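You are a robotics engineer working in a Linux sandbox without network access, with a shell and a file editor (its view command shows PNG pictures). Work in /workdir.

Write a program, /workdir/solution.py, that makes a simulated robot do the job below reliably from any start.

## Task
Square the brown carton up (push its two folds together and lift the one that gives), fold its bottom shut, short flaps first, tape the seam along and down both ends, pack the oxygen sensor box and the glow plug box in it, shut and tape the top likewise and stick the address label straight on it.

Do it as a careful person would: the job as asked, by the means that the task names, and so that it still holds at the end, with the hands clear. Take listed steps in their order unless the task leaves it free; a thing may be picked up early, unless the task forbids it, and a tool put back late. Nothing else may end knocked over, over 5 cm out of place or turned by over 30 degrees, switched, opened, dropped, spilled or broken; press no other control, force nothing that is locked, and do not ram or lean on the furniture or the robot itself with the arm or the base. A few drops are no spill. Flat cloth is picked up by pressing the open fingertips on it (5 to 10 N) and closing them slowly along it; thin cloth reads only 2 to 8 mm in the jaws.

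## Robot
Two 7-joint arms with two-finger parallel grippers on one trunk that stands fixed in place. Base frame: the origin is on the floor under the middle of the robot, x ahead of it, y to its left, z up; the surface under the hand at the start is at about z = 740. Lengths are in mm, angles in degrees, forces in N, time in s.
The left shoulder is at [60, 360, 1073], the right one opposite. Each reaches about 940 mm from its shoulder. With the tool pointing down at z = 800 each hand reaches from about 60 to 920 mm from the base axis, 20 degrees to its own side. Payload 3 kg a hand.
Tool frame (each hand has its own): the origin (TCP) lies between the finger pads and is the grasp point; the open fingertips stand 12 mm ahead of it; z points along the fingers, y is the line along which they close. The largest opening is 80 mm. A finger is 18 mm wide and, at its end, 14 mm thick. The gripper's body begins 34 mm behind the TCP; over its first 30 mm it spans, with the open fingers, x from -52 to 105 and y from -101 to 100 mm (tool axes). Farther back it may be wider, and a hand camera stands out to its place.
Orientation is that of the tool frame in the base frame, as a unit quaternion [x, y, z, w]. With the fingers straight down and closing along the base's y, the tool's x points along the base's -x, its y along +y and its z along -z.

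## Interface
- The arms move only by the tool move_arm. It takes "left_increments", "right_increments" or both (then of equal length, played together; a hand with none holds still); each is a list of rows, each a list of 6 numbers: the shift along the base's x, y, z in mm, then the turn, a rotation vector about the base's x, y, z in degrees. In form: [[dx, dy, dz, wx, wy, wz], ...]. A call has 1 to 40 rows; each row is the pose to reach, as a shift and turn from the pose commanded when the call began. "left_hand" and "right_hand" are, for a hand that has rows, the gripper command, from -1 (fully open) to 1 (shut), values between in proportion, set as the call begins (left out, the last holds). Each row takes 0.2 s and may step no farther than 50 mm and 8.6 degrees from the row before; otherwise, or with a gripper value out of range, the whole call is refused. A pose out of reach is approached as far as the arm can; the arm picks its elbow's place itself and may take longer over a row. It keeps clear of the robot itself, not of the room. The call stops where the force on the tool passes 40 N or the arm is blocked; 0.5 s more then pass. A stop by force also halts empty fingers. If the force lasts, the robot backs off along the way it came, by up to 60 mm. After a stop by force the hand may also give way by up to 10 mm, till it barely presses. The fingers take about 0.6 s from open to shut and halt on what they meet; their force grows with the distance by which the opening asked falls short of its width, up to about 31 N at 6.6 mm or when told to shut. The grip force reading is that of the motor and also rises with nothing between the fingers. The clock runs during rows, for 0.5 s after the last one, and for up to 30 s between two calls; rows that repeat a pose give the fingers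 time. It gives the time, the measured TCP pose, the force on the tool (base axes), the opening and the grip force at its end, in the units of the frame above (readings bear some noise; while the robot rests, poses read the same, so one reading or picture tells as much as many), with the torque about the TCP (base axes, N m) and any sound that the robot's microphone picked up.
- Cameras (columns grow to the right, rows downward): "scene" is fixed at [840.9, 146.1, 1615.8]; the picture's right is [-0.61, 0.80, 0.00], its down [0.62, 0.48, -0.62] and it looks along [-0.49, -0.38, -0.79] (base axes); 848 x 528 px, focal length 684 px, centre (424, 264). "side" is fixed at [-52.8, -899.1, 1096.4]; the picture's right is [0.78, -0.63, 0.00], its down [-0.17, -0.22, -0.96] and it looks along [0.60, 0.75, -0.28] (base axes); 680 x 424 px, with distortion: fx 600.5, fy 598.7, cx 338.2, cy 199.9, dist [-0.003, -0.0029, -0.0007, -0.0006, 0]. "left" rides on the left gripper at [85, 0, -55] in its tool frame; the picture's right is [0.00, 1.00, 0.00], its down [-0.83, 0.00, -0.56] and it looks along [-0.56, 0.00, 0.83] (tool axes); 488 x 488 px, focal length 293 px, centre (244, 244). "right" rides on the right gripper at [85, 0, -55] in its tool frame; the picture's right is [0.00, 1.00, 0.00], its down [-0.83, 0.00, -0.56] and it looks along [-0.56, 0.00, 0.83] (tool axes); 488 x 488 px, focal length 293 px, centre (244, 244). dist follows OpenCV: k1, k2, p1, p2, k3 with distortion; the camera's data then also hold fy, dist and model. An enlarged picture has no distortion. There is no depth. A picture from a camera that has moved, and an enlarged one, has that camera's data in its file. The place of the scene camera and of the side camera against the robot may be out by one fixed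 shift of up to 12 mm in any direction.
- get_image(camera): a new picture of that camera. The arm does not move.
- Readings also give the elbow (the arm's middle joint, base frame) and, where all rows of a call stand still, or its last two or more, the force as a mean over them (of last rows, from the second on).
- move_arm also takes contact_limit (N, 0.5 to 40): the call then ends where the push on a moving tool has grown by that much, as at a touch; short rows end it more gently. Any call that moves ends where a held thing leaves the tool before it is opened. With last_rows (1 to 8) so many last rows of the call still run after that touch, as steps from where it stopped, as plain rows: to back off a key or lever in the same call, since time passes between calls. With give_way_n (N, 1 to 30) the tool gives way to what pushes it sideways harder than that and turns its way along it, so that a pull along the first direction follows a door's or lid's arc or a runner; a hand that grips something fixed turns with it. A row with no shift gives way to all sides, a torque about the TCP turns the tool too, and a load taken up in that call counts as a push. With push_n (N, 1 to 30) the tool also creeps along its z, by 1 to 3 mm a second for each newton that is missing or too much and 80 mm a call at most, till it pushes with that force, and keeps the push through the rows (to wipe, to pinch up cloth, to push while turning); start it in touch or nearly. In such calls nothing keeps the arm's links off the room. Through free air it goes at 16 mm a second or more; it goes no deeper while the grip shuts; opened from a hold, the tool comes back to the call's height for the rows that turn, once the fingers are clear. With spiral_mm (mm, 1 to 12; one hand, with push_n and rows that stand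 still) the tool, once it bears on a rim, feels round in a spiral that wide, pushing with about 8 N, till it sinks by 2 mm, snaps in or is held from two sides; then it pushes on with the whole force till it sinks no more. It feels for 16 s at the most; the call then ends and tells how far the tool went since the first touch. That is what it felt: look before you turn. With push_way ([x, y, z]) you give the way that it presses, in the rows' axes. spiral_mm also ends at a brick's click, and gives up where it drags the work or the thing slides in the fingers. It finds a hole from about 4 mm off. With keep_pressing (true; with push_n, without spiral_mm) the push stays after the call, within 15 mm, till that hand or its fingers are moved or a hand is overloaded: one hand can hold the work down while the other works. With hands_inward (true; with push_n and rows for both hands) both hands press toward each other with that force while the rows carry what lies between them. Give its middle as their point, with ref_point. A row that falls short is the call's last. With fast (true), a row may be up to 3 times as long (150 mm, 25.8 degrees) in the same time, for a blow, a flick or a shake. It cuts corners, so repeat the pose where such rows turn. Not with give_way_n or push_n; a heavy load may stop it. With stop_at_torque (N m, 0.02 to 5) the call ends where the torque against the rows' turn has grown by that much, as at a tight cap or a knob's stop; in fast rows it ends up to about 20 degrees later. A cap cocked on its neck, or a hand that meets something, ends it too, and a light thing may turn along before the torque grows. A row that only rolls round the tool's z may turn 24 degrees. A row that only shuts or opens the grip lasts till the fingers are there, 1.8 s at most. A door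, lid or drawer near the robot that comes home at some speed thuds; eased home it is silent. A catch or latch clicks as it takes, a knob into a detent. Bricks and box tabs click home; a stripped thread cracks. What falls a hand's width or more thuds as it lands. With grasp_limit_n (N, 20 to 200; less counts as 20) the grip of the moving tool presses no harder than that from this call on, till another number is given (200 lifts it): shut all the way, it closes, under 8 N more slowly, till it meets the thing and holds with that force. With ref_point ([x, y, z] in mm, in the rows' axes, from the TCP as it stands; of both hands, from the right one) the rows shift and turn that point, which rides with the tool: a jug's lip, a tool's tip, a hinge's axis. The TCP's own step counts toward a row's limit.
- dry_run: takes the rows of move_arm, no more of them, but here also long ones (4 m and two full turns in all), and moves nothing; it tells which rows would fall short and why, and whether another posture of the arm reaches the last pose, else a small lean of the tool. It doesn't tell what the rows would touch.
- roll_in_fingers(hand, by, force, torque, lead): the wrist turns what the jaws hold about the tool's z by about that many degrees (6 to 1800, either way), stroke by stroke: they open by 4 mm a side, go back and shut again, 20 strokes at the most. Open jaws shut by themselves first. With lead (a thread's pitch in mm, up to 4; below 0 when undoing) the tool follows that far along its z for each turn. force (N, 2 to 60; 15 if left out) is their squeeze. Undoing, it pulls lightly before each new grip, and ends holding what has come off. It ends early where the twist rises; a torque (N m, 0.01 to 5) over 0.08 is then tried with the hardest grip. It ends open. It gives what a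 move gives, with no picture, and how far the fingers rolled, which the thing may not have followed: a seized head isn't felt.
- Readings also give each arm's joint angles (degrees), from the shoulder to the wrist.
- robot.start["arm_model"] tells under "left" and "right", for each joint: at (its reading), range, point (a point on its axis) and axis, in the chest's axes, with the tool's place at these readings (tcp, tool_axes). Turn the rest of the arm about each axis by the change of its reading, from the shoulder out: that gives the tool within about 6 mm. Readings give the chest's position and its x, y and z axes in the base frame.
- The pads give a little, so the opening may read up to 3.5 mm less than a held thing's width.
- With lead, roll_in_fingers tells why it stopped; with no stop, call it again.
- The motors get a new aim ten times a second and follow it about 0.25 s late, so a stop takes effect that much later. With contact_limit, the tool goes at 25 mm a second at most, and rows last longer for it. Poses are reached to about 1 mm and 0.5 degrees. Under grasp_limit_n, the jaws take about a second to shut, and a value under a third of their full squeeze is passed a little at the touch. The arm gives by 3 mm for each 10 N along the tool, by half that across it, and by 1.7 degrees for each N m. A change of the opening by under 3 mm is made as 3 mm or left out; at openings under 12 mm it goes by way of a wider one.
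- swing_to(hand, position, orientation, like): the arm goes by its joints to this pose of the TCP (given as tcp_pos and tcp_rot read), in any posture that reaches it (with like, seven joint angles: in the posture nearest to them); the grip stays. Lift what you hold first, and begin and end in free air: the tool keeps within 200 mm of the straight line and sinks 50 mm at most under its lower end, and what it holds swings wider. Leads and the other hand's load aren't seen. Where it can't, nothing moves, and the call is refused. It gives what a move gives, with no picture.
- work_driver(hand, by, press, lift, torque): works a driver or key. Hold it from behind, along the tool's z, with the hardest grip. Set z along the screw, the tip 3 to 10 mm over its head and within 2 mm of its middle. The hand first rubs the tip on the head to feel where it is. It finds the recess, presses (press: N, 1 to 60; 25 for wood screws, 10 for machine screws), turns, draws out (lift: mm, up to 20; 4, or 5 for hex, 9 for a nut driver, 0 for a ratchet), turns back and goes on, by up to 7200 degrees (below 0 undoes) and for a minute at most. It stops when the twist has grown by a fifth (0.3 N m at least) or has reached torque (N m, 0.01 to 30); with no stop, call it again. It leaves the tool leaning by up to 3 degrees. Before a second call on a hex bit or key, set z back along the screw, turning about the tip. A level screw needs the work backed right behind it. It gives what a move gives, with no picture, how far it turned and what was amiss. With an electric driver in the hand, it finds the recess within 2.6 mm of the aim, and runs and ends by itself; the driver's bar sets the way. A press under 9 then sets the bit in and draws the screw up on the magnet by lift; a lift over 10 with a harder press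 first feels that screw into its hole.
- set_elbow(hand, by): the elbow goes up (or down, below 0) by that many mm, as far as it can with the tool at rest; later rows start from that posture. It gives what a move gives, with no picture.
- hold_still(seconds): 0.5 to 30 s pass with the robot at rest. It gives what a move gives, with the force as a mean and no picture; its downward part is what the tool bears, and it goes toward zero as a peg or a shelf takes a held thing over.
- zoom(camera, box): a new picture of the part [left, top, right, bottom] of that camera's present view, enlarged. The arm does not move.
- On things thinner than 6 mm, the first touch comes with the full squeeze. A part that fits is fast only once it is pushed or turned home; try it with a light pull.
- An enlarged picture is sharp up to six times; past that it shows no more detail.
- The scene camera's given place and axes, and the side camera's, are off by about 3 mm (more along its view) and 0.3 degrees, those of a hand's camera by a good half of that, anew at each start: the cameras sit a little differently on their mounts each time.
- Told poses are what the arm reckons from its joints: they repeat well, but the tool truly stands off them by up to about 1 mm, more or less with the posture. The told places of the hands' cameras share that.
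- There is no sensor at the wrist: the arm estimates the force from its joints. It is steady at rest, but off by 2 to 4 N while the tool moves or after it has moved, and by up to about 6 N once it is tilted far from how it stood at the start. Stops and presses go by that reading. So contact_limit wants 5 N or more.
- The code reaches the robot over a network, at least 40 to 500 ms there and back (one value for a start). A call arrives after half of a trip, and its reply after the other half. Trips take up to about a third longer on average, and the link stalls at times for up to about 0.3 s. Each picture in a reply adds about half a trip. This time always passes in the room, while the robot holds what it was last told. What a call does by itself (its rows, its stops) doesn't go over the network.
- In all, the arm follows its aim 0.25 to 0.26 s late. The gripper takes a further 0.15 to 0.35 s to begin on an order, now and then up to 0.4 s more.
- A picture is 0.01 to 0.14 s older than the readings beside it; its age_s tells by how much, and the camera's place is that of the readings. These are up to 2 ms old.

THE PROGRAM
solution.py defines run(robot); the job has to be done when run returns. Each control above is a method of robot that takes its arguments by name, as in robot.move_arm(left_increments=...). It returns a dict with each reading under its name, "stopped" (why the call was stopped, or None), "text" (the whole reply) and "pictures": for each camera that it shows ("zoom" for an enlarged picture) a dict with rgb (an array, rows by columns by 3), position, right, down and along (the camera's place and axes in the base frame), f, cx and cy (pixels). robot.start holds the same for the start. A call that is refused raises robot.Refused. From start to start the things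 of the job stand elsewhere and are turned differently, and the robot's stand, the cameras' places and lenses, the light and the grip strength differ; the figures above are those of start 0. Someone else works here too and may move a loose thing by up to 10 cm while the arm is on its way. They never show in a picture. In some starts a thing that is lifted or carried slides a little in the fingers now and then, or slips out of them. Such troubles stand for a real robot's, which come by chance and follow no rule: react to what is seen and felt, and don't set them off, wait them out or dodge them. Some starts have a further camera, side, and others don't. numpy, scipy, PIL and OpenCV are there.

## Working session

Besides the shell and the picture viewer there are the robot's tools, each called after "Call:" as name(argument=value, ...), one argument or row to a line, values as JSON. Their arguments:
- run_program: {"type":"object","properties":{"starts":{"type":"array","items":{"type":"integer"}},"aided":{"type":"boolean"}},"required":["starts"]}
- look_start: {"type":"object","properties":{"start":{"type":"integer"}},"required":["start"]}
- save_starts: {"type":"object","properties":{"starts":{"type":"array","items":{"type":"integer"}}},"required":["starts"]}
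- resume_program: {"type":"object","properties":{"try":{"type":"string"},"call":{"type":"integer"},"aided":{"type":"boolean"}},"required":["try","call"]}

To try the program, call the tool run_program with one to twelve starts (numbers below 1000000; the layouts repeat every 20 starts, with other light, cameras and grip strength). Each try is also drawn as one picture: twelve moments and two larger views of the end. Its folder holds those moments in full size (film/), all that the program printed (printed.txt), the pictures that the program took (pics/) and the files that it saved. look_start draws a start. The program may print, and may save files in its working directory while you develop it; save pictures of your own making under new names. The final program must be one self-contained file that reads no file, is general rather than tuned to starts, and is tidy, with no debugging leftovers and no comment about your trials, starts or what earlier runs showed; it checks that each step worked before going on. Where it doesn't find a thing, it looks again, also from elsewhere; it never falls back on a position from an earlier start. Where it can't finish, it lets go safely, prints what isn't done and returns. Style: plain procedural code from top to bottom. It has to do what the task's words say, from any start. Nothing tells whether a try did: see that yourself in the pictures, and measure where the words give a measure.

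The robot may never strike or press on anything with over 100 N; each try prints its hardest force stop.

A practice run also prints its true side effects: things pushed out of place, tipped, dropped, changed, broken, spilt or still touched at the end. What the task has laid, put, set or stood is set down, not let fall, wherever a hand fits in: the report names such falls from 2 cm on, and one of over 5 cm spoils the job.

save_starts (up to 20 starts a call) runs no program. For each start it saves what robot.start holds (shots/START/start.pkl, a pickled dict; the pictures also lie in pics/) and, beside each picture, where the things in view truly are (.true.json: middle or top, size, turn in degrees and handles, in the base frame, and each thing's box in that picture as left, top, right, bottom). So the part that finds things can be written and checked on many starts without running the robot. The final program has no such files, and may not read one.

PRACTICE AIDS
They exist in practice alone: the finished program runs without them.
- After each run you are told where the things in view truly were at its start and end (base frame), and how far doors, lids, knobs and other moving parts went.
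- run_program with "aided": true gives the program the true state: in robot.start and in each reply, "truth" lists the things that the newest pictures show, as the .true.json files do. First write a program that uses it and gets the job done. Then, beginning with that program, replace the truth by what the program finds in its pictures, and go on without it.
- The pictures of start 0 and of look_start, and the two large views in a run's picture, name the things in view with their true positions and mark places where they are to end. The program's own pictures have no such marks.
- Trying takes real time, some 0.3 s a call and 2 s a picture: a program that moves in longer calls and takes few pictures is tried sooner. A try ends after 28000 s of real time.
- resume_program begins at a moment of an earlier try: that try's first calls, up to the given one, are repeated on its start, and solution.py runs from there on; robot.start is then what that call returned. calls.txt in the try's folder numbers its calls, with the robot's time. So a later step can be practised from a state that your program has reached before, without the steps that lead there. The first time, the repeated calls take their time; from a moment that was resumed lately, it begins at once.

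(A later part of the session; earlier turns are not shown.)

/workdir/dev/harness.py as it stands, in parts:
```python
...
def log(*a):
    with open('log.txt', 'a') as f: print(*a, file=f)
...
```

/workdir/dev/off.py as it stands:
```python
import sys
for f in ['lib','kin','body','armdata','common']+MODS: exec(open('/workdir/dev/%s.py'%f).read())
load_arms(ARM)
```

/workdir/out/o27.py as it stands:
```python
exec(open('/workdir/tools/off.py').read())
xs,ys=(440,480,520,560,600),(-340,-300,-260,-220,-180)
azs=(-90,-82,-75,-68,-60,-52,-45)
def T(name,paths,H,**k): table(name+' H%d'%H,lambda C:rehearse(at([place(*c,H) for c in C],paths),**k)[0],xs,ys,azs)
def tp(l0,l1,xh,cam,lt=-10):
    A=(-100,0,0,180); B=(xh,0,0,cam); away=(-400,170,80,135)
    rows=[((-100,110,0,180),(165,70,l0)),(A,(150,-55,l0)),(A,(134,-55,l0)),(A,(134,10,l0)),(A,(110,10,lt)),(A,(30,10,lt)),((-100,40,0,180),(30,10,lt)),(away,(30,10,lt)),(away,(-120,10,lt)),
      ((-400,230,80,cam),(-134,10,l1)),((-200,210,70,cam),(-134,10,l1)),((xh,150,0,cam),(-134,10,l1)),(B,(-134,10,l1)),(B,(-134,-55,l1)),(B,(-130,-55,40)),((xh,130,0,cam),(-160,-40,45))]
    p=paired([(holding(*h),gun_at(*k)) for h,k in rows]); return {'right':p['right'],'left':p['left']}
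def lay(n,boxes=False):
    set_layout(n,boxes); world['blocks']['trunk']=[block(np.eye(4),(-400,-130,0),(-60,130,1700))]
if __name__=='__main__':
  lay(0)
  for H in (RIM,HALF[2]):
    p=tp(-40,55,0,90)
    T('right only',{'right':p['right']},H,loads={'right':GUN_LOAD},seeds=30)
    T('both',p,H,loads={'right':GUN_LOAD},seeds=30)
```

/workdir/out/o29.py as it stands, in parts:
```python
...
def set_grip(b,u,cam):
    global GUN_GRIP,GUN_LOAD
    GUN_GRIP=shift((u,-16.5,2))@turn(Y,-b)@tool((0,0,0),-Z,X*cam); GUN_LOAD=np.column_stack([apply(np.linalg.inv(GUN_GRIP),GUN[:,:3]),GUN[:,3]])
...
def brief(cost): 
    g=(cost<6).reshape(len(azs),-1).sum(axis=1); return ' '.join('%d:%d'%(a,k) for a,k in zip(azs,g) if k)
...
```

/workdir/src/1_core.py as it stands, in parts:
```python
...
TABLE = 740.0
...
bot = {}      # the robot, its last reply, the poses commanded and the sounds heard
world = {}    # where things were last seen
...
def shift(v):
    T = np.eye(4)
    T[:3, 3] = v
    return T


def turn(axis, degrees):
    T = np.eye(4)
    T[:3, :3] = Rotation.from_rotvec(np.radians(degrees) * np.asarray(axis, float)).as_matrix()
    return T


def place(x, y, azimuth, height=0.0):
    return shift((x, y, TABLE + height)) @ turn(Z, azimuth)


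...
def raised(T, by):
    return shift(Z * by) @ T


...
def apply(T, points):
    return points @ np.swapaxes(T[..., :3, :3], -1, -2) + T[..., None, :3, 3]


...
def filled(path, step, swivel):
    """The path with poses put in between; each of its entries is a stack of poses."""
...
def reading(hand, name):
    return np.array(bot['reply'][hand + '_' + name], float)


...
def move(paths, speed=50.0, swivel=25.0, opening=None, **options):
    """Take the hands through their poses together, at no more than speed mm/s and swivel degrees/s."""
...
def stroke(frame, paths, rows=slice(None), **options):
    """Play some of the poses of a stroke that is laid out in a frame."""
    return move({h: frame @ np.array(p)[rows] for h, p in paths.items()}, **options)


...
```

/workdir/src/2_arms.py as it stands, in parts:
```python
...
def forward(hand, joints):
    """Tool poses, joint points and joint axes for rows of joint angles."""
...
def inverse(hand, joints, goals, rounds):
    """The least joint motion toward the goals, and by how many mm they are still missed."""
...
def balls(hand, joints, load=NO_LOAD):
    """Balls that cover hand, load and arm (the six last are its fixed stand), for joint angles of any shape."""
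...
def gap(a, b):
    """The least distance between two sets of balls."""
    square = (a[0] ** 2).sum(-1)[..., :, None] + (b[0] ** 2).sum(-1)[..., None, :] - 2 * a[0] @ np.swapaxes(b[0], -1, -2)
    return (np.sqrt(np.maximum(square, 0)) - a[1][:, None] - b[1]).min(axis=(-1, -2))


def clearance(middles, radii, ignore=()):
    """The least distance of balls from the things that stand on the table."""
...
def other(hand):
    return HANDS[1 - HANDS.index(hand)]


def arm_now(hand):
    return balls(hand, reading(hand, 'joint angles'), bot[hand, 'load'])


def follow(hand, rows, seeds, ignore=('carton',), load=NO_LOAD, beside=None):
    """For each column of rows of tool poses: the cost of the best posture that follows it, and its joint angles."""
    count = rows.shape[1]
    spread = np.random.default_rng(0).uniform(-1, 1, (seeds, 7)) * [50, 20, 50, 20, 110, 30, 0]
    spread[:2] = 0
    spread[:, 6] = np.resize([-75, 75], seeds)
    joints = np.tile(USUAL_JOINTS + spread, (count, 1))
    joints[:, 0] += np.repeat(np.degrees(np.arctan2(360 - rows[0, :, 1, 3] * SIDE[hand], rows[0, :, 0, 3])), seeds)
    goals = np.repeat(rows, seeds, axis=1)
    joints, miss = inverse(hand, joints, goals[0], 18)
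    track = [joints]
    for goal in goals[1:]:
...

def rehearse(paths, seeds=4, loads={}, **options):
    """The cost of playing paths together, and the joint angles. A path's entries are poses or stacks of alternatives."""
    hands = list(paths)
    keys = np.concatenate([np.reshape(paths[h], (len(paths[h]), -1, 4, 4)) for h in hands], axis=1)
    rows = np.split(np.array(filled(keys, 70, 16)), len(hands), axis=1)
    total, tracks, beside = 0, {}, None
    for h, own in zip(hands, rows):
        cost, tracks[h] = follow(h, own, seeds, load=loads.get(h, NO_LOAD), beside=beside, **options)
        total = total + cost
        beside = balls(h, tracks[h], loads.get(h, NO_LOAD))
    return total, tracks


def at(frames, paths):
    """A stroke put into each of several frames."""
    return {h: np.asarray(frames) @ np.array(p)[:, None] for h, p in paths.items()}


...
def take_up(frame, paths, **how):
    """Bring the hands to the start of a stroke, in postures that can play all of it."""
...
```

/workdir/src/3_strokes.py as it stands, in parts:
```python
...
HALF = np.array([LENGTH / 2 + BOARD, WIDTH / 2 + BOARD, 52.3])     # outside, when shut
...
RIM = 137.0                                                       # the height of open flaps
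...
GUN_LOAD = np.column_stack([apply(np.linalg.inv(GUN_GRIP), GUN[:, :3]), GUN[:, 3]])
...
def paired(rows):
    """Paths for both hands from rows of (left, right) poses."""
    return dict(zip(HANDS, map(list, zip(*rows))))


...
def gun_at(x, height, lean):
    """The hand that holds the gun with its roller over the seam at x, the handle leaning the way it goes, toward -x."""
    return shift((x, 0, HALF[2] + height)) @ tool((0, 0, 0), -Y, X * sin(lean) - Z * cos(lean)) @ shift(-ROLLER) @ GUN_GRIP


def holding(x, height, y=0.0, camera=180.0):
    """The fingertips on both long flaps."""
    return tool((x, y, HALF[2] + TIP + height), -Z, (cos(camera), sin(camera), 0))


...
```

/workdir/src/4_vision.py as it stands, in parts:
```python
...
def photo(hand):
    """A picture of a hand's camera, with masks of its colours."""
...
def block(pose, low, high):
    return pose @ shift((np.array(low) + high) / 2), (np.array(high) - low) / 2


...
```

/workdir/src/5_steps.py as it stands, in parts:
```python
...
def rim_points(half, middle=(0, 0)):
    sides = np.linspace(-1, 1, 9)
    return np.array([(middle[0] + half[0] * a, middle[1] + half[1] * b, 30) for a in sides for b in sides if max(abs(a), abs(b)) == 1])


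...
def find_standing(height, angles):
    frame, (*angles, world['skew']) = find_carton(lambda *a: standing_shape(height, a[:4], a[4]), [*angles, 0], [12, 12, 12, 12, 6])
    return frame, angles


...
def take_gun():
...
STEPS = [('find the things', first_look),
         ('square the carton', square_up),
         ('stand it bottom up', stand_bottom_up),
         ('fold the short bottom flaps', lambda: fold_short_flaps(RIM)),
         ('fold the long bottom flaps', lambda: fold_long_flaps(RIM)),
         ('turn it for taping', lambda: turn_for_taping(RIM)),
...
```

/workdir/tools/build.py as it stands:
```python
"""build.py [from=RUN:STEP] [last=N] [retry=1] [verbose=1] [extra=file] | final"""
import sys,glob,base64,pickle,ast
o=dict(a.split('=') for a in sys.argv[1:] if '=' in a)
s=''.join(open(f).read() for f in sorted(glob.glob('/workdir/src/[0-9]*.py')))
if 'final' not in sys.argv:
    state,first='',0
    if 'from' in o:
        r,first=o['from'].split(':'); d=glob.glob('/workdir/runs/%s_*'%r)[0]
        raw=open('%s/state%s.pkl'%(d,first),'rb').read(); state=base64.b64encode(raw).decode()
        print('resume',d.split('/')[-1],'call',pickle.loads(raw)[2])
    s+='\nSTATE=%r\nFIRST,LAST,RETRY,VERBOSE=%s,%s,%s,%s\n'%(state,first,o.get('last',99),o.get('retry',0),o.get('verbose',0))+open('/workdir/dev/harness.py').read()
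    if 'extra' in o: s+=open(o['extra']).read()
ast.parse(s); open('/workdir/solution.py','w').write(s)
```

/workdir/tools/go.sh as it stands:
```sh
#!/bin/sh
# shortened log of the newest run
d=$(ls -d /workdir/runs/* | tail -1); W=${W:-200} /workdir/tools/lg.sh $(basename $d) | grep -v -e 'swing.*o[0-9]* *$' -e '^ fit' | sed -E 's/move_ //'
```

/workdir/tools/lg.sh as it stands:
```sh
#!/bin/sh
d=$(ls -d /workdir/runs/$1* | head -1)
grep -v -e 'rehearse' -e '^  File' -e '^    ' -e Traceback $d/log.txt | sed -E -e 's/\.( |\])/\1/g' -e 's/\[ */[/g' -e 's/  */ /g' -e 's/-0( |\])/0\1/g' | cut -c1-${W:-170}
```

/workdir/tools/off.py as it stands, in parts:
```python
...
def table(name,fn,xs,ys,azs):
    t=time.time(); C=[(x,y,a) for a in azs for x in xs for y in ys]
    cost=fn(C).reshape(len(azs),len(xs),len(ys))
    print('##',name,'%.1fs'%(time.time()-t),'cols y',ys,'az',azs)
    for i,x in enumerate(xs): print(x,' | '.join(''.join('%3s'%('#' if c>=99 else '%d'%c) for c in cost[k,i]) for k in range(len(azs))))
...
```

```bash
cd /workdir
cat tools/layouts.py; python3 tools/layouts.py 2>/dev/null | head -30
cat > out/o32.py <<'E'
import sys; argv=sys.argv; sys.argv=['x']
exec(open('/workdir/out/o29.py').read())
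M=np.diag([1,-1,1,1.])
def mk(rows,mode):
    p=paired([(holding(*h),gun_at(*k)) for h,k in rows])
    if mode=='plate': return {'left':[M@T@M for T in p['right']],'right':[M@T@M for T in p['left']]},GUN_LOAD*(1,-1,1,1)
    R=turn(Z,180); return {'left':[R@T for T in p['right']],'right':[R@T for T in p['left']]},GUN_LOAD
def W(c1=180,c2=0,l0=-30,l1=65,xa=-100,xh=30):
    A=(xa,0,0,c1); cm=(c1+c2)/2; B=(xh,0,0,c2)
    return [((xa,110,0,c1),(160,60,l0)),(A,(150,-55,l0)),(A,(134,-55,l0)),(A,(134,10,l0)),(A,(110,10,-15)),(A,(30,10,-15)),((xa,50,0,c1),(30,10,-15)),((xa,100,200,cm),(30,10,-15)),
      ((xa,100,200,cm),(-110,10,0)),((xh,100,200,cm),(-134,10,l1)),((xh,50,0,c2),(-134,10,l1)),(B,(-134,10,l1)),(B,(-134,-55,l1)),(B,(-130,-55,41)),((xh,110,0,c2),(-170,-20,45))]
xs=range(360,681,40); ys=range(-340,-59,40); azs=range(-60,91,15)
C=np.array([(x,y,a) for a in azs for x in xs for y in ys])
def cells3(rows,mode,H,n,seeds=8,only=None):
    lay(n,H==RIM); F=np.array([place(*c,H) for c in C]); p,load=mk(rows,mode)
    if only: p={only:p[only]}
    ok=(clearance(apply(F@shift(-Z*H),rim_points(HALF)),0)>15)&(apply(F,np.array([(x,y,0) for x in (-110,110) for y in (-20,20)]))[...,0].min(axis=1)>world['edge'][0])
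    cost=np.full(len(C),99.); cost[ok]=rehearse(at(F[ok],p),loads={'left':load},seeds=seeds)[0]
    return cost
if 'o32' in argv[0]:
  for cam in (1,-1):
    set_grip(22,-39,cam)
    for mode in ('plate','roll'):
      for n in (0,14):
        print('cam',cam,mode,'L',n,' || '.join(brief(cells3(W(),mode,H,n,only='left')) for H in (RIM,HALF[2])),flush=True)
E
time python3 out/o32.py
```

```text
import json,glob,numpy as np,cv2
def layout(n):
    t={}
    for f in sorted(glob.glob('/workdir/shots/%d/pics/*.true.json'%n)):
        d=json.load(open(f))
        for x in (d if isinstance(d,list) else d.get('things',d)): t[x['name']]=x
    return t
if __name__=='__main__':
    ims=[]
    for n in range(20):
        t=layout(n); im=np.full((400,480,3),255,np.uint8); s=0.33
        P=lambda x,y:(int(200-y*s),int(390-x*s))
        def rect(c,a,b,yaw,col):
            u=np.array([np.cos(np.radians(yaw)),np.sin(np.radians(yaw))]); v=np.array([-u[1],u[0]])
            pts=[P(*(np.array(c[:2])+u*i*a/2+v*j*b/2)) for i,j in((1,1),(1,-1),(-1,-1),(-1,1))]
            cv2.polylines(im,[np.array(pts)],True,col,2)
        for x in range(0,1200,100): cv2.line(im,P(x,700),P(x,-900),(230,230,230))
        for y in range(-900,700,100): cv2.line(im,P(0,y),P(1200,y),(230,230,230) if y else (150,150,150))
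        for y in (360,-360): cv2.circle(im,P(60,y),int(80*s),(0,0,0),1)
        row=[n]
        for k,col in (('oxygen sensor box',(255,0,0)),('glow plug box',(0,128,255)),('label feeder',(50,50,50)),('red tape gun',(0,0,255)),('leaflet',(0,160,0))):
            if k in t: rect(t[k]['centre'],t[k]['size'][0],t[k]['size'][1],t[k]['yaw'],col); row.append((k[:3],[int(v) for v in t[k]['centre'][:2]],int(t[k]['yaw'])))
        c=t.get('brown carton')
        if c:
            y=np.radians(c['yaw']); m=np.array(c['centre'][:2])+85*np.array([np.cos(y),np.sin(y)]); rect(m,410,272,c['yaw'],(30,90,150)); row.append(('car',[int(v) for v in m],int(c['yaw'])))
        print(*row)
        cv2.putText(im,str(n),(5,20),0,0.7,(0,0,0),2); cv2.rectangle(im,(0,0),(479,399),(0,0,0)); ims.append(im)
    cv2.imwrite('/workdir/out/layouts.png',np.vstack([np.hstack(ims[i:i+4]) for i in range(0,20,4)]))
0 ('oxy', [353, -21], 133) ('glo', [326, 179], -155) ('lab', [511, 40], -90) ('red', [384, -636], 10) ('lea', [769, -300], -90) ('car', [370, -300], -90)
1 ('oxy', [401, 19], 117) ('glo', [454, 201], 45) ('lab', [613, 49], -65) ('car', [445, -310], -86)
2 ('oxy', [352, -4], 86) ('glo', [427, 153], -64) ('lab', [568, -49], -74) ('car', [383, -302], -80)
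3 ('oxy', [421, 2], 171) ('glo', [388, 141], 60) ('lab', [611, 90], -90) ('red', [484, -586], 10)
4 ('oxy', [310, 40], -2) ('glo', [283, 150], -118) ('lab', [511, 90], -90) ('red', [384, -586], 10) ('lea', [769, -250], -90) ('car', [370, -250], -90)
5 ('oxy', [285, 34], 179) ('glo', [319, 108], -166) ('lab', [511, 40], -90) ('lea', [769, -300], -90) ('car', [436, -266], -97)
6 ('oxy', [438, 59], 5) ('glo', [372, 191], -42) ('lab', [527, 213], -104) ('red', [463, -541], 14) ('car', [419, -246], -76)
7 ('oxy', [257, 59], 92) ('glo', [378, 84], 116) ('lab', [511, -10], -90) ('car', [370, -350], -90)
8 ('oxy', [307, 109], -113) ('glo', [407, 259], 89) ('lab', [513, 202], -87) ('lea', [725, -158], -93) ('car', [463, -244], -98)
9 ('oxy', [407, 32], 18) ('glo', [496, 181], 22) ('lab', [676, 27], -98) ('red', [506, -531], 11)
10 ('oxy', [509, 26], -41) ('glo', [555, 184], -22) ('lab', [722, -32], -112)
11 ('oxy', [412, 158], -156) ('glo', [393, 301], -35) ('lab', [613, 185], -69) ('lea', [860, -107], -93) ('car', [551, -160], -74)
12 ('oxy', [313, -8], -40) ('glo', [445, 140], -141) ('lab', [573, -26], -73)
13 ('oxy', [311, 43], -88) ('glo', [403, 194], 64) ('lab', [541, 161], -99) ('car', [375, -264], -91)
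14 ('oxy', [654, 48], -149) ('glo', [631, 187], -78) ('red', [743, -581], 12) ('car', [636, -290], -78)
15 ('oxy', [447, 225], -96) ('glo', [320, 209], 68) ('lab', [607, 130], -62) ('lea', [779, -188], -93) ('car', [422, -206], -112)
16 ('oxy', [357, 129], -177) ('glo', [296, 239], 77) ('lab', [511, 140], -90) ('red', [384, -536], 10) ('lea', [769, -200], -90) ('car', [428, -186], -85)
17 ('oxy', [486, 51], 7) ('glo', [563, 215], -93) ('lab', [721, 110], -75) ('car', [560, -225], -64)
18 ('oxy', [374, 71], -9) ('glo', [391, 190], -175) ('lab', [596, 75], -101) ('lea', [830, -202], -87) ('car', [447, -216], -70)
19 ('oxy', [317, -47], 95) ('glo', [367, 128], -38) ('lab', [547, 11], -66) ('lea', [797, -480], -86)
cam 1 plate L 0  || 
cam 1 plate L 14 45:1 || 
cam 1 roll L 0  || 
cam 1 roll L 14 45:1 60:1 || 
cam -1 plate L 0  || 
cam -1 plate L 14 45:5 || 
cam -1 roll L 0  || 
cam -1 roll L 14 60:1 || 
real	0m12.254s
user	0m12.155s
sys	0m0.168s
```

```bash
cd /workdir && cat > out/o33.py <<'E'
import sys; sys.argv=['x']
exec(open('/workdir/out/o32.py').read())
print(bot['left','arm']['range'])
lay(0)
rng=np.random.default_rng(0); low,high=bot['left','arm']['range']
for cam in (1,-1):
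  set_grip(22,-39,cam)
  for mode in ('plate','roll'):
    p,load=mk(W(),mode)
    for c in ((480,-200,0),(480,-200,30),(480,-200,-30),(440,-140,60),(440,-140,-60)):
        F=place(*c,RIM); out=[]
        for k in (2,5,8,12):
            T=F@p['left'][k]; q=rng.uniform(low,high,(300,7))*[.5,.6,.5,1,1,1,1]
            q,miss=inverse('left',q,np.tile(T,(300,1,1)),40)
            ok=(miss<1)&(np.minimum(q-low,high-q).min(axis=1)>5)
            W_=forward('left',q[miss.argmin()][None])[1][0,4]
            out.append('%3d(d%3.0f)'%(ok.sum(),np.linalg.norm(W_-(60,360,1073))))
        print(cam,mode,c,*out)
E
time python3 out/o33.py
```

```text
[[-164.  -99. -164.    6. -164.  -33. -209.]
 [ 164.   99.  164.  174.  164.  179.  119.]]
1 plate (480, -200, 0) 155(d716) 150(d609) 144(d487)   0(d399)
1 plate (480, -200, 30) 142(d592) 147(d565)  63(d472) 144(d532)
1 plate (480, -200, -30)   0(d718) 142(d703) 145(d526)  37(d305)
1 plate (440, -140, 60) 103(d417)  71(d406) 118(d485)  83(d633)
1 plate (440, -140, -60)   0(d719)   0(d719) 149(d570)  22(d331)
1 roll (480, -200, 0)  31(d419) 126(d480) 134(d575)   0(d719)
1 roll (480, -200, 30)  99(d495)  56(d543) 156(d506) 141(d615)
1 roll (480, -200, -30) 146(d381) 133(d477) 134(d660)   0(d717)
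1 roll (440, -140, 60)  85(d594) 143(d612)  83(d499)  93(d368)
1 roll (440, -140, -60) 123(d360) 120(d515) 129(d681)   0(d719)
-1 plate (480, -200, 0)   0(d717) 108(d602) 153(d494)   0(d379)
-1 plate (480, -200, 30) 117(d590) 119(d510)  58(d497) 148(d533)
-1 plate (480, -200, -30)   0(d719) 116(d703) 114(d526) 138(d274)
-1 plate (440, -140, 60)  82(d428)  75(d464) 143(d496)  71(d643)
-1 plate (440, -140, -60)   0(d717)   0(d719) 151(d572) 157(d344)
-1 roll (480, -200, 0)  31(d419) 106(d481) 122(d580)   0(d719)
-1 roll (480, -200, 30) 122(d593)  89(d501) 111(d515)  28(d598)
-1 roll (480, -200, -30) 186(d331) 127(d477) 143(d654)   0(d718)
-1 roll (440, -140, 60)  89(d602) 124(d597) 105(d451)  65(d457)
-1 roll (440, -140, -60) 145(d382) 143(d502) 136(d685)   0(d719)
real	0m4.013s
user	0m4.141s
sys	0m0.036s
```

View /workdir/start0/pics/000_scene.png

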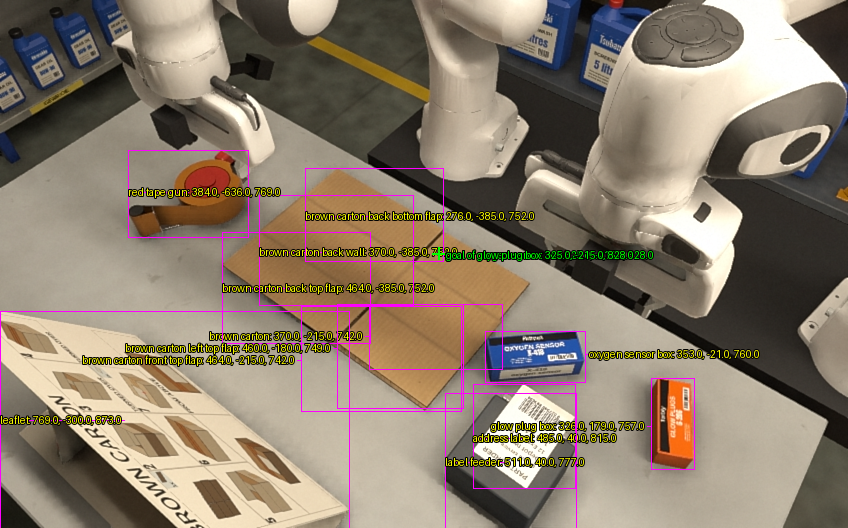

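```bash
cd /workdir && cat > out/o34.py <<'E'
import sys; argv2=sys.argv; sys.argv=['x']
exec(open('/workdir/out/o32.py').read())
import inspect
src=open('/workdir/src/2_arms.py').read()
src=src[src.index('def follow'):src.index('def rehearse')].replace('[50, 20, 50, 20, 110, 30, 0]','[70, 40, 110, 30, 160, 40, 0]').replace('/ 100','/ 200').replace('18)','25)')
exec(src)
xs=range(360,641,40); ys=range(-340,-99,60); azs=range(-60,91,15)
C=np.array([(x,y,a) for a in azs for x in xs for y in ys])
if 'o34' in argv2[0]:
  for cam in (1,-1):
    set_grip(22,-39,cam)
    for mode in ('plate','roll'):
      for n in (0,):
        print('cam',cam,mode,'L',n,' || '.join(brief(cells3(W(),mode,H,n,only='left',seeds=40)) for H in (RIM,HALF[2])),flush=True)
E
time python3 out/o34.py
```

```text
cam 1 plate L 0  || 
cam 1 roll L 0  || 
cam -1 plate L 0  || 
cam -1 roll L 0  || 
real	0m25.924s
user	0m25.796s
sys	0m0.300s
```

```bash
cd /workdir && cat > out/o35.py <<'E'
import sys; sys.argv=['x']
exec(open('/workdir/out/o32.py').read())
lay(0)
rng=np.random.default_rng(0); low,high=bot['left','arm']['range']
def probe(hand,poses,load,N=200):
    low,high=bot[hand,'arm']['range']
    rows=np.array(filled(np.array(poses)[:,None],40,10))[:,0]
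    q=rng.uniform(low,high,(N,7))*[.5,.6,.6,1,1,1,1]
    q,miss=inverse(hand,q,np.tile(rows[0],(N,1,1)),40); tr=[q]; ms=[miss]
    for T in rows[1:]:
        q,m=inverse(hand,q,np.tile(T,(N,1,1)),4); tr.append(q); ms.append(m)
    tr=np.array(tr); ms=np.array(ms); ok=ms.max(axis=0)<1
    if not ok.any():
        far=(np.cumsum(ms>1,axis=0)==0).sum(axis=0); b=far.argmax(); return 'fails at %d/%d q=%s'%(far[b],len(rows),tr[min(far[b],len(rows)-1),b].round())
    tr=tr[:,ok]; marg=np.minimum(tr-low,high-tr).min(axis=(0,2))
    mid,rad=balls(hand,tr,load); mov=(mid[...,:-6,:],rad[:-6]); st_=arm_now(other(hand))
    cl=clearance(*mov).min(axis=0); g=gap(mov,(st_[0][-6:],st_[1][-6:])).min(axis=0); own=gap((mid[...,:-15,:],rad[:-15]),(mid[...,-6:,:],rad[-6:])).min(axis=0); h=(mid[...,-17:-8,2]-rad[-17:-8]-TABLE).min(axis=(0,2))
    sc=np.minimum.reduce([marg*3,cl,g,own,h]); b=sc.argmax()
    return 'n%d marg%.0f clear%.0f stand%.0f own%.0f h%.0f q0=%s'%(ok.sum(),marg[b],cl[b],g[b],own[b],h[b],tr[0,b].round())
if __name__=='x':
 for cam in (-1,):
  set_grip(22,-39,cam)
  for mode in ('plate','roll'):
    p,load=mk(W(),mode)
    for c in ((400,-200,0),(480,-200,15),(480,-200,30),(480,-260,45),(440,-200,60),(440,-200,90)):
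        print(cam,mode,c,probe('left',place(*c,RIM)@np.array(p['left']),load))
E
time python3 out/o35.py
```

```text
-1 plate (400, -200, 0) fails at 27/34 q=[  3. -99.  96. 139. 164.  29.  48.]
-1 plate (480, -200, 15) n46 marg0 clear16 stand-57 own235 h174 q0=[ -12.   92.  102.   68.  -50.   43. -197.]
-1 plate (480, -200, 30) n70 marg0 clear41 stand-61 own283 h165 q0=[ -28.   99.  103.   92.  -82.   33. -165.]
-1 plate (480, -260, 45) n46 marg2 clear74 stand-116 own328 h175 q0=[ -34.   87.   94.  102. -113.   25. -121.]
-1 plate (440, -200, 60) n11 marg9 clear60 stand-94 own204 h180 q0=[ -60.   75.   98.  131. -134.   33.  -81.]
-1 plate (440, -200, 90) fails at 21/34 q=[-102.  -87.  152.    6.  -42.   92. -135.]
-1 roll (400, -200, 0) fails at 24/35 q=[-138.  -36.  164.   87.   92.   78.  119.]
-1 roll (480, -200, 15) n3 marg0 clear8 stand-18 own237 h171 q0=[  -8.   51.   97.  127. -134.   49. -114.]
-1 roll (480, -200, 30) n1 marg0 clear76 stand-62 own284 h162 q0=[  10.   54.   89.  113. -132.   67. -114.]
-1 roll (480, -260, 45) n43 marg0 clear46 stand-76 own324 h120 q0=[  38.   71.   85.   76. -142.   80. -125.]
-1 roll (440, -200, 60) fails at 29/35 q=[ -59.   99.   82.  126. -164.   19.  -50.]
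-1 roll (440, -200, 90) fails at 0/34 q=[ 58.  48.   2.  51. 105. -29.  87.]
real	0m2.506s
user	0m2.599s
sys	0m0.083s
```

```bash
cd /workdir
cat > out/o36.py <<'E'
import sys; sys.argv=['x']
exec(open('/workdir/out/o29.py').read())
def Wr(l0=-25,l1=62): return [(155,40,l0),(150,-52,l0),(134,-52,l0),(134,10,l0),(110,10,-15),(-100,10,0),(-134,10,l1),(-134,-52,l1),(-130,-52,41)]
world['blocks']={'trunk':[block(np.eye(4),(-400,-130,0),(-60,130,1700))]}
xs=list(range(340,701,40)); ys=list(range(-400,1,50)); azs=[0,15,30,45,60,75]
for b,cam in ((17,-1),(26,1)):
    set_grip(b,-39,cam)
    for H in (RIM,HALF[2]):
        table('b%d cam%d H%d'%(b,cam,H),lambda C:rehearse(at([place(*c,H) for c in C],{'right':[gun_at(*k) for k in Wr()]}),loads={'right':GUN_LOAD},seeds=16)[0],xs,ys,azs)
E
time python3 out/o36.py | sed 's/  #/  ./g'
```

```text
## b17 cam-1 H137 2.7s cols y [-400, -350, -300, -250, -200, -150, -100, -50, 0] az [0, 15, 30, 45, 60, 75]
340   .  .  .  .  .  .  .  .  . |   6 66  .  .  .  .  .  .  . |   0  0 26 73  .  .  .  .  . |   0  0  0  1 18 56  .  .  . |   0  0  0  0  0  0  0  4  1 |   0  0  0  0  0  0  0  0  .
380  78  .  .  .  .  .  .  .  . |   0 31  .  .  .  .  .  .  . |   0  0  3 36  .  .  .  .  . |   0  0  0  0  0 16 36 52  . |   0  0  0  0  0  0  0  0  . |   0  0  0  0  0  0  0  .  .
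420  69  .  .  .  .  .  .  .  . |   0 14 75  .  .  .  .  .  . |   0  0  0 11 52  .  .  .  . |   0  0  0  0  0  0  3 77  . |   0  0  0  0  0  0  .  .  . |   0  0  0  0  0  0  .  .  .
460  47  .  .  .  .  .  .  .  . |   0  5 39  .  .  .  .  .  . |   0  0  0  0 11 19  .  .  . |   0  0  0  0  0  .  .  .  . |   0  0  0  0  .  .  .  .  . |   0  0  0  0 83  .  .  .  .
500  15 93  .  .  .  .  .  . 31 |  26  0  7 31  .  .  .  .  . |   .  .  .  .  .  .  .  .  . |   .  .  .  .  .  .  .  .  . |   .  .  .  .  .  .  .  .  . |   0  0  .  .  .  .  .  .  .
540   . 32  .  .  .  .  . 37  7 |   .  .  .  .  .  .  .  .  . |   .  .  .  .  .  .  .  .  . |   .  .  .  .  .  .  .  .  . |   .  .  .  .  .  .  .  .  . |   .  .  .  .  .  .  .  .  .
580   .  .  .  .  .  .  .  .  . |   .  .  .  .  .  .  .  .  . |   .  .  .  .  .  .  .  .  . |   .  .  .  .  .  .  .  .  . |   .  .  .  .  .  .  .  .  . |   .  .  .  .  .  .  .  .  .
620   .  .  .  .  .  .  .  .  . |   .  .  .  .  .  .  .  .  . |   .  .  .  .  .  .  .  .  . |   .  .  .  .  .  .  .  .  . |   .  .  .  .  .  .  .  .  . |   .  .  .  .  .  .  .  .  .
660   .  .  .  .  .  .  .  .  . |   .  .  .  .  .  .  .  .  . |   .  .  .  .  .  .  .  .  . |   .  .  .  .  .  .  .  .  . |   .  .  .  .  .  .  .  .  . |   .  .  .  .  .  .  .  .  .
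700   .  .  .  .  .  .  .  .  . |   .  .  .  .  .  .  .  .  . |   .  .  .  .  .  .  .  .  . |   .  .  .  .  .  .  .  .  . |   .  .  .  .  .  .  .  .  . |   .  .  .  .  .  .  .  .  .
## b17 cam-1 H52 2.5s cols y [-400, -350, -300, -250, -200, -150, -100, -50, 0] az [0, 15, 30, 45, 60, 75]
340  81  .  .  .  .  .  .  .  . |   5 40  .  .  .  .  .  .  . |   0  0 15 69  .  .  .  .  . |   0  0  0  0 14 51  .  .  . |   0  0  0  0  0  0  0  5  2 |   0  0  0  0  0  0  0  0  .
380  77  .  .  .  .  .  .  .  . |   0 26  .  .  .  .  .  .  . |   0  0  2 33  .  .  .  .  . |   0  0  0  0  0 18 40 31  . |   0  0  0  0  0  0  0  0  . |   0  0  0  0  0  0  0  .  .
420  71  .  .  .  .  .  .  .  . |   0 13 81  .  .  .  .  .  . |   0  0  0 13 58  .  .  .  . |   0  0  0  0  0  0  4  2  . |   0  0  0  0  0  0 11  .  . |   0  0  0  0  0  0  .  .  .
460  53  .  .  .  .  .  .  .  . |   0  6 44  .  .  .  .  .  . |   0  0  0  1 13 18  .  .  . |   0  0  0  0  0  0  .  .  . |   0  0  0  0  0  .  .  .  . |   0  0  0  0  0  .  .  .  .
500  17  .  .  .  .  .  .  .  . |   0  0  8 24  .  .  .  .  . |   . 27  0  0 39  .  .  .  . |   .  .  .  .  .  .  .  .  . |   0 58  .  .  .  .  .  .  . |   0  0  0  .  .  .  .  .  .
540   . 15  .  .  .  . 74  .  7 |   .  .  .  .  .  .  .  .  . |   .  .  .  .  .  .  .  .  . |   .  .  .  .  .  .  .  .  . |   .  .  .  .  .  .  .  .  . |   .  .  .  .  .  .  .  .  .
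580   .  .  .  .  .  . 47  .  . |   .  .  .  .  .  .  .  .  . |   .  .  .  .  .  .  .  .  . |   .  .  .  .  .  .  .  .  . |   .  .  .  .  .  .  .  .  . |   .  .  .  .  .  .  .  .  .
620   .  .  .  .  .  .  .  .  . |   .  .  .  .  .  .  .  .  . |   .  .  .  .  .  .  .  .  . |   .  .  .  .  .  .  .  .  . |   .  .  .  .  .  .  .  .  . |   .  .  .  .  .  .  .  .  .
660   .  .  .  .  .  .  .  .  . |   .  .  .  .  .  .  .  .  . |   .  .  .  .  .  .  .  .  . |   .  .  .  .  .  .  .  .  . |   .  .  .  .  .  .  .  .  . |   .  .  .  .  .  .  .  .  .
700   .  .  .  .  .  .  .  .  . |   .  .  .  .  .  .  .  .  . |   .  .  .  .  .  .  .  .  . |   .  .  .  .  .  .  .  .  . |   .  .  .  .  .  .  .  .  . |   .  .  .  .  .  .  .  .  .
## b26 cam1 H137 2.8s cols y [-400, -350, -300, -250, -200, -150, -100, -50, 0] az [0, 15, 30, 45, 60, 75]
340   .  .  .  .  .  .  .  .  . |  28 89  .  .  .  .  .  .  . |   1 11 54 84  .  .  .  .  . |   0  0  2 21 48 62  .  .  . |   1  0  0  0  1 11 22 10  . |   1  3  2  1  1  3  0 10  .
380   .  .  .  .  .  .  .  .  . |  23 58  .  .  .  .  .  .  . |   0  4 32 58  .  .  .  .  . |   1  0  0  6 26 27  .  .  . |   1  2  3  1  0  0  3  .  . |   2  1  4 11  0  0  2  .  .
420   .  .  .  .  .  .  .  .  . |  12 40  .  .  .  .  .  .  . |   0  1 15 30  .  .  .  .  . |   1  4  0  0  7 10 21  .  . |   4 11  1  0  1 21  .  .  . |   4  6  .  .  . 36  .  .  .
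460   .  .  .  .  .  .  .  .  . |   6 17  .  .  .  .  .  .  . |   3  0  4 11 18  .  .  .  . |   . 11 10  1  .  .  .  .  . |  12 16 73 40  .  .  .  .  . |  13 23 59 16  .  .  .  .  .
500   .  .  .  .  .  .  .  .  . |   . 65 15  .  .  .  .  .  . |   .  .  .  .  .  .  .  .  . |   .  .  .  .  .  .  .  .  . |   .  .  .  .  .  .  .  .  . |  13 11  .  .  .  .  .  .  .
540   .  .  .  .  .  .  .  .  . |   .  .  .  .  .  .  .  .  . |   .  .  .  .  .  .  .  .  . |   .  .  .  .  .  .  .  .  . |   .  .  .  .  .  .  .  .  . |   .  .  .  .  .  .  .  .  .
580   .  .  .  .  .  .  .  .  . |   .  .  .  .  .  .  .  .  . |   .  .  .  .  .  .  .  .  . |   .  .  .  .  .  .  .  .  . |   .  .  .  .  .  .  .  .  . |   .  .  .  .  .  .  .  .  .
620   .  .  .  .  .  .  .  .  . |   .  .  .  .  .  .  .  .  . |   .  .  .  .  .  .  .  .  . |   .  .  .  .  .  .  .  .  . |   .  .  .  .  .  .  .  .  . |   .  .  .  .  .  .  .  .  .
660   .  .  .  .  .  .  .  .  . |   .  .  .  .  .  .  .  .  . |   .  .  .  .  .  .  .  .  . |   .  .  .  .  .  .  .  .  . |   .  .  .  .  .  .  .  .  . |   .  .  .  .  .  .  .  .  .
700   .  .  .  .  .  .  .  .  . |   .  .  .  .  .  .  .  .  . |   .  .  .  .  .  .  .  .  . |   .  .  .  .  .  .  .  .  . |   .  .  .  .  .  .  .  .  . |   .  .  .  .  .  .  .  .  .
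## b26 cam1 H52 2.5s cols y [-400, -350, -300, -250, -200, -150, -100, -50, 0] az [0, 15, 30, 45, 60, 75]
340   .  .  .  .  .  .  .  .  . |  33 62  .  .  .  .  .  .  . |   1 14 45  .  .  .  .  .  . |   2  1  2 25 31  .  .  .  . |  12 30  2 11  2 13 21 18 14 |  11 11  8 57  1 25 17 57  .
380   .  .  .  .  .  .  .  .  . |  20 35  .  .  .  .  .  .  . |   1  6 21 41  .  .  .  .  . |  85  4  1 10 22 29  .  .  . |  11  .  4 11 11 47 11 21  . |  11 11  .  .  .  .  .  .  .
420   .  .  .  .  .  .  .  .  . |  15 27  .  .  .  .  .  .  . |  11 11 17 28  .  .  .  .  . |   .  . 11 19 13 15 18  .  . |  61  .  .  .  . 37  .  .  . |  16 19 52 24 33 38  .  .  .
460   .  .  .  .  .  .  .  .  . |  12 19  .  .  .  .  .  .  . |   . 16 11 22 23  .  .  .  . |  23 55  . 29 82  .  .  .  . |  10 10 14 34 64  .  .  .  . |  13 18 38 20 18  .  .  .  .
500   .  .  .  .  .  .  .  .  . |  58 13 25  .  .  .  .  .  . |   .  . 96  .  .  .  .  .  . |   .  .  .  .  .  .  .  .  . |  10 77  .  .  .  .  .  .  . |  14 11 74  .  .  .  .  .  .
540   .  .  .  .  .  .  .  .  . |   .  .  .  .  .  .  .  .  . |   .  .  .  .  .  .  .  .  . |   .  .  .  .  .  .  .  .  . |   .  .  .  .  .  .  .  .  . |   .  .  .  .  .  .  .  .  .
580   .  .  .  .  .  .  .  .  . |   .  .  .  .  .  .  .  .  . |   .  .  .  .  .  .  .  .  . |   .  .  .  .  .  .  .  .  . |   .  .  .  .  .  .  .  .  . |   .  .  .  .  .  .  .  .  .
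620   .  .  .  .  .  .  .  .  . |   .  .  .  .  .  .  .  .  . |   .  .  .  .  .  .  .  .  . |   .  .  .  .  .  .  .  .  . |   .  .  .  .  .  .  .  .  . |   .  .  .  .  .  .  .  .  .
660   .  .  .  .  .  .  .  .  . |   .  .  .  .  .  .  .  .  . |   .  .  .  .  .  .  .  .  . |   .  .  .  .  .  .  .  .  . |   .  .  .  .  .  .  .  .  . |   .  .  .  .  .  .  .  .  .
700   .  .  .  .  .  .  .  .  . |   .  .  .  .  .  .  .  .  . |   .  .  .  .  .  .  .  .  . |   .  .  .  .  .  .  .  .  . |   .  .  .  .  .  .  .  .  . |   .  .  .  .  .  .  .  .  .
real	0m10.903s
user	0m10.798s
sys	0m0.234s
```

```bash
cd /workdir && sed -i 's/^GUN_GRIP = .*/GUN_GRIP = shift((-39, -16.5, 2)) @ turn(Y, -17) @ tool((0, 0, 0), -Z, -X)      # the hand leans toward the end of the handle/' src/3_strokes.py && cat > dev/x2.py <<'E'
del STEPS[5:]
def t1():
    find_standing(RIM,[90,90,50,50])
    take_gun()
def t2():
    frame=raised(world['carton'],RIM)
    A=(-100,-4.5); rows=[((-100,110),(175,70,0)),((-100,25),(175,70,0)),(A,(175,70,0)),(A,(146,-45,0)),(A,(134,10,0)),(A,(30,10,0))]
    p=paired([(holding(*h),gun_at(*k)) for h,k in rows]); p={'right':p['right'],'left':p['left']}
    take_up(frame,p,loads={'right':GUN_LOAD})
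    stroke(frame,{'left':p['left']},slice(1,2),speed=60,opening=80)
    stroke(frame,{'left':p['left']},slice(2,3),speed=30,opening=14)
    stroke(frame,{'right':p['right']},slice(3,4),speed=80)
def t3():
    frame=raised(world['carton'],RIM)
    photo('right')
    for x in (141,138,136,134,132,130,128,126,123,120,117,120,126,132,138,144):
        move({'right':frame@gun_at(x,-45,0)},speed=15)
        log('note x',x,'F',frame[:3,:3].T@reading('right','force'),'T',np.round(100*frame[:3,:3].T@reading('right','wrist_torque')),'o',reading('right','opening'),'g',reading('right','gripper_force'))
        if x in (117,144): photo('right')
STEPS+=[('a',t1),('b',t2),('c',t3)]
E
python3 tools/build.py from=081:5 extra=dev/x2.py
```

```text
resume 081_start0 call 130
```

Call:
resume_program(
  try="081_start0",
  call=130,
  aided=true,
)

```text
start 0: the program ran to its end; ended at 343 s after 23 calls; force stops 0; side effects: order gun is still touched; picture: runs/082_start0/film.png
truly, at the start (base frame, mm): brown carton middle [370.0, -215.0, 742.0], turned -90.0 degrees; oxygen sensor box middle [353.0, -21.0, 760.0], turned 133.0 degrees; brown carton inside top [325.0, -215.0, 828.0], turned -90.0 degrees; glow plug box middle [326.0, 179.0, 757.0], turned -155.0 degrees; address label middle [485.0, 40.0, 815.0], turned -90.0 degrees; brown carton back top flap middle [464.0, -385.0, 752.0], turned to 0.0 degrees (shut 90.0, open 0.0); brown carton right top flap middle [460.0, -420.0, 745.0], turned to -0.0 degrees (shut 90.0, open 0.0); label feeder middle [511.0, 40.0, 777.0], turned -90.0 degrees; brown carton back wall middle [370.0, -385.0, 752.0], turned to 178.0 degrees (shut 90.0, open 0.0); brown carton right wall middle [370.0, -420.0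, 745.0], turned to 2.0 degrees (shut 90.0, open 0.0); red tape gun middle [384.0, -636.0, 769.0], turned 10.0 degrees; leaflet middle [769.0, -300.0, 873.0], turned -90.0 degrees; brown carton front top flap middle [464.0, -215.0, 742.0], turned to 0.0 degrees (shut 90.0, open 0.0); brown carton back bottom flap middle [276.0, -385.0, 752.0], turned to 0.0 degrees (shut 90.0, open 0.0); brown carton right bottom flap middle [280.0, -420.0, 745.0], turned to -0.0 degrees (shut 90.0, open 0.0); brown carton left top flap middle [460.0, -180.0, 749.0], turned to 0.0 degrees (shut 90.0, open 0.0)
truly, at the end (base frame, mm): brown carton middle [509.0, -146.0, 876.0], turned -170.0 degrees; oxygen sensor box middle [353.0, -21.0, 760.0], turned 133.0 degrees; brown carton inside top [524.0, -231.0, 921.0], turned -170.0 degrees; glow plug box middle [326.0, 179.0, 757.0], turned -155.0 degrees; address label middle [485.0, 40.0, 815.0], turned -90.0 degrees; red tape gun middle [385.0, -634.0, 978.0], turned 11.0 degrees; brown carton right bottom flap middle [443.0, -247.0, 922.0], turned to 91.6 degrees (shut 90.0, open 0.0); brown carton back bottom flap middle [526.0, -284.0, 954.0], turned to 52.3 degrees (shut 90.0, open 0.0); brown carton front bottom flap middle [515.0, -179.0, 954.0], turned to 51.1 degrees (shut 90.0, open 0.0); brown carton right wall middle [400.0, -253.0, 876.0], turned to 87.7 degrees (shut 90.0, open 0.0); brown carton back wall middle [532.0, -318.0, 876.0], turned to 92.3 degrees (shut 90.0, open 0.0); brown carton left bottom flap middle [598.0, -217.0, 923.0], turned to 90.1 degrees (shut 90.0, open 0.0); brown carton right top flap middle [400.0, -252.0, 787.0], turned to 0.0 degrees (shut 90.0, open 0.0); brown carton left wall middle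 [641.0, -211.0, 876.0], turned to 87.7 degrees (shut 90.0, open 0.0); brown carton back top flap middle [532.0, -317.0, 783.0], turned to 0.8 degrees (shut 90.0, open 0.0); brown carton front top flap middle [509.0, -147.0, 783.0], turned to 0.9 degrees (shut 90.0, open 0.0)
truly, parts that move: brown carton back top flap turns from 90 (shut) to 0 (open) degrees: 0 at the start, -0.3 to 1.1 on the way, 0.8 at the end; brown carton right top flap turns from 90 (shut) to 0 (open) degrees: -0 at the start, -0 to -0 on the way, 0 at the end; brown carton back wall turns from 90 (shut) to 0 (open) degrees: 178 at the start, 45 to 178 on the way, 92.3 at the end; brown carton right wall turns from 90 (shut) to 0 (open) degrees: 2 at the start, 2 to 135 on the way, 87.7 at the end; brown carton front top flap turns from 90 (shut) to 0 (open) degrees: 0 at the start, 0 to 1.5 on the way, 0.9 at the end; brown carton back bottom flap turns from 90 (shut) to 0 (open) degrees: 0 at the start, -15.9 to 90.3 on the way, 52.3 at the end; brown carton right bottom flap turns from 90 (shut) to 0 (open) degrees: -0 at the start, -0 to 172 on the way, 91.6 at the end; brown carton left top flap turns from 90 (shut) to 0 (open) degrees: 0 at the start, 0 to 0 on the way, -0 at the end
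FAILED 6 b Trouble('no way for the arm: it found no way there; nothing moved')
```

```bash
cd /workdir && W=180 tools/go.sh | tail -22; cat > out/o37.py <<'E'
import sys; sys.argv=['x']
exec(open('/workdir/out/o29.py').read())
world['blocks']={'trunk':[block(np.eye(4),(-400,-130,0),(-60,130,1700))]}
def mk(rows):
    p=paired([(holding(*h),gun_at(*k)) for h,k in rows]); return {'right':p['right'],'left':p['left']}
A=(-100,-4.5)
for l0 in (0,-15,-30):
    rows=[((-100,110),(175,70,l0)),((-100,25),(175,70,l0)),(A,(175,70,l0)),(A,(146,-45,l0)),(A,(134,10,l0)),(A,(30,10,-10))]
    p=mk(rows); F=[place(523,-232,10,RIM)]
    c,t=rehearse(at(F,{'right':p['right']}),loads={'right':GUN_LOAD},seeds=40); print(l0,c,t['right'][0,0],t['right'][-1,0])
    c,t=rehearse(at(F,p),loads={'right':GUN_LOAD},seeds=40); print(l0,c,t['left'][0,0])
E
python3 out/o37.py
```

```text
 #131 swing L[471 54 1277] F[-2 0 -2] o80 R[513 -324 1123] F[-1 1 0] o79.9 
 #132 swing L[471 54 1277] F[0 1 -1] o80 R[370 -359 1329] F[-2 2 0] o79.9 
 #133 L[472 54 1277] F[0 0 -1] o80 R[370 -359 1328] F[-2 2 0] o79.9 
 carton [522.1 -233.7 10.5] [100.2 79.8 53.4 51.4 3.2] true front [509.0, -146.0, 876.0] yaw -170.0 tilt 90 mid [520.5 -232 876 ] bbf=52 fbf=51 lbf=90 lw=88 rbf=92
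 #136 swing L[472 54 1277] F[-2 0 0] o80 R[348 -660 981] F[-1 1 1] o79.9 
 #137 L[472 54 1277] F[-2 1 0] o80 R[349 -659 981] F[-1 0 2] o79.9 
 #138 L[472 54 1277] F[-2 1 0] o80 R[349 -659 981] F[-1 0 2] o79.9 
 #139 L[472 54 1277] F[-2 1 0] o80 R[349 -659 981] F[-1 0 2] o79.9 
 gun [385.2 -635.1 10.9] [384.0, -636.0, 769.0] 10.0
 #141 L[472 54 1277] F[-1 1 1] o80 R[350 -658 841] F[-1 2 0] o79.9 
 gun [383 -635.9 10.5] [384.0, -636.0, 769.0] 10.0
 #143 L[472 54 1277] F[0 1 -1] o80 R[349 -659 771] F[0 0 0] o79.9 
 #144 L[472 54 1277] F[0 1 -1] o80 R[349 -659 771] F[-2 3 7] o22.1 
 #145 L[472 54 1277] F[0 1 -1] o80 R[349 -659 771] F[-1 2 5] o22.1 
 #146 L[472 54 1277] F[0 2 -1] o80 R[350 -658 981] F[0 2 -5] o22.1 [-0.5 0.3 -0.2] 
STEP 6 b call 146 t 331.7
 #148 swing L[424 -252 1051] F[0 0 1] o80 R[350 -658 980] F[-1 1 -5] o22.1 [-0.4 0.4 -0.1] 
 #150 swing L[482 514 1206] F[0 2 -2] o80 R[350 -658 980] F[-1 3 -5] o22.1 [-0.5 0.2 -0.2] 
 #152 swing L[424 -252 1051] F[1 2 0] o80 R[350 -658 980] F[0 2 -6] o22.1 [-0.3 0.2 -0.2] 
FAILED 6 b Trouble('no way for the arm: it found no way there; nothing moved')
<run_path>.Trouble: no way for the arm: it found no way there; nothing moved

0 [0.1] [-4.6 30.3  1.6 76.9 69.  96.9 69.6] [ -5.2  15.3  -0.5 107.   65.9  96.1  64.1]
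0 [0.4] [ 37.1  34.   30.2  77.5 -17.1  73.   78. ]
-15 [0.] [ -2.9  47.4  -0.6  52.1  70.7 104.1  91.1] [ -1.7  15.3  -4.5 106.9  66.6  96.9  63.8]
-15 [19.2] [ 37.1  34.   30.2  77.5 -17.1  73.   78. ]
-30 [395.8] [-10.5  61.5  21.9  36.   52.5 103.7 111.7] [-53.7  23.9  55.4 108.6  51.9  82.9  70.5]
-30 [437.2] [ 37.1  34.   30.2  77.5 -17.1  73.   78. ]
```

```bash
cd /workdir && tail -12 runs/082_start0/calls.txt | cut -c1-330; cat > out/o38.py <<'E'
exec(open('/workdir/tools/off.py').read())
b,w,_=pickle.load(open('/workdir/runs/082_start0/state6.pkl','rb')); bot.update(b); world.update(w)
q0=reading('right','joint angles'); print(q0)
q1=np.array([-4.6,30.3,1.6,76.9,69.,96.9,69.6])
T=forward('right',np.linspace(q0,q1,9))[0]; print(T[:,:3,3])
E
python3 out/o38.py
```

```text
138 317.4 s move_arm
139 318.1 s move_arm
140 318.2 s get_image
141 320.7 s move_arm
142 320.7 s get_image
143 324.8 s move_arm
144 326.8 s move_arm
145 328.2 s move_arm
146 331.7 s move_arm
147 335.9 s swing_to
148 339.3 s swing_to
149 342.6 s swing_to
[-38.6 -18.6 -10.6 155.7  18.4  35.4 -73.8]
[[ 349.6 -657.6  980.4]
 [ 414.3 -644.8  999.5]
 [ 482.8 -616.1 1019. ]
 [ 550.5 -571.4 1039.7]
 [ 612.6 -511.8 1062.2]
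 [ 664.5 -440.1 1087.4]
 [ 702.6 -360.3 1115.6]
 [ 724.4 -277.3 1146.7]
 [ 728.9 -196.6 1180. ]]
```

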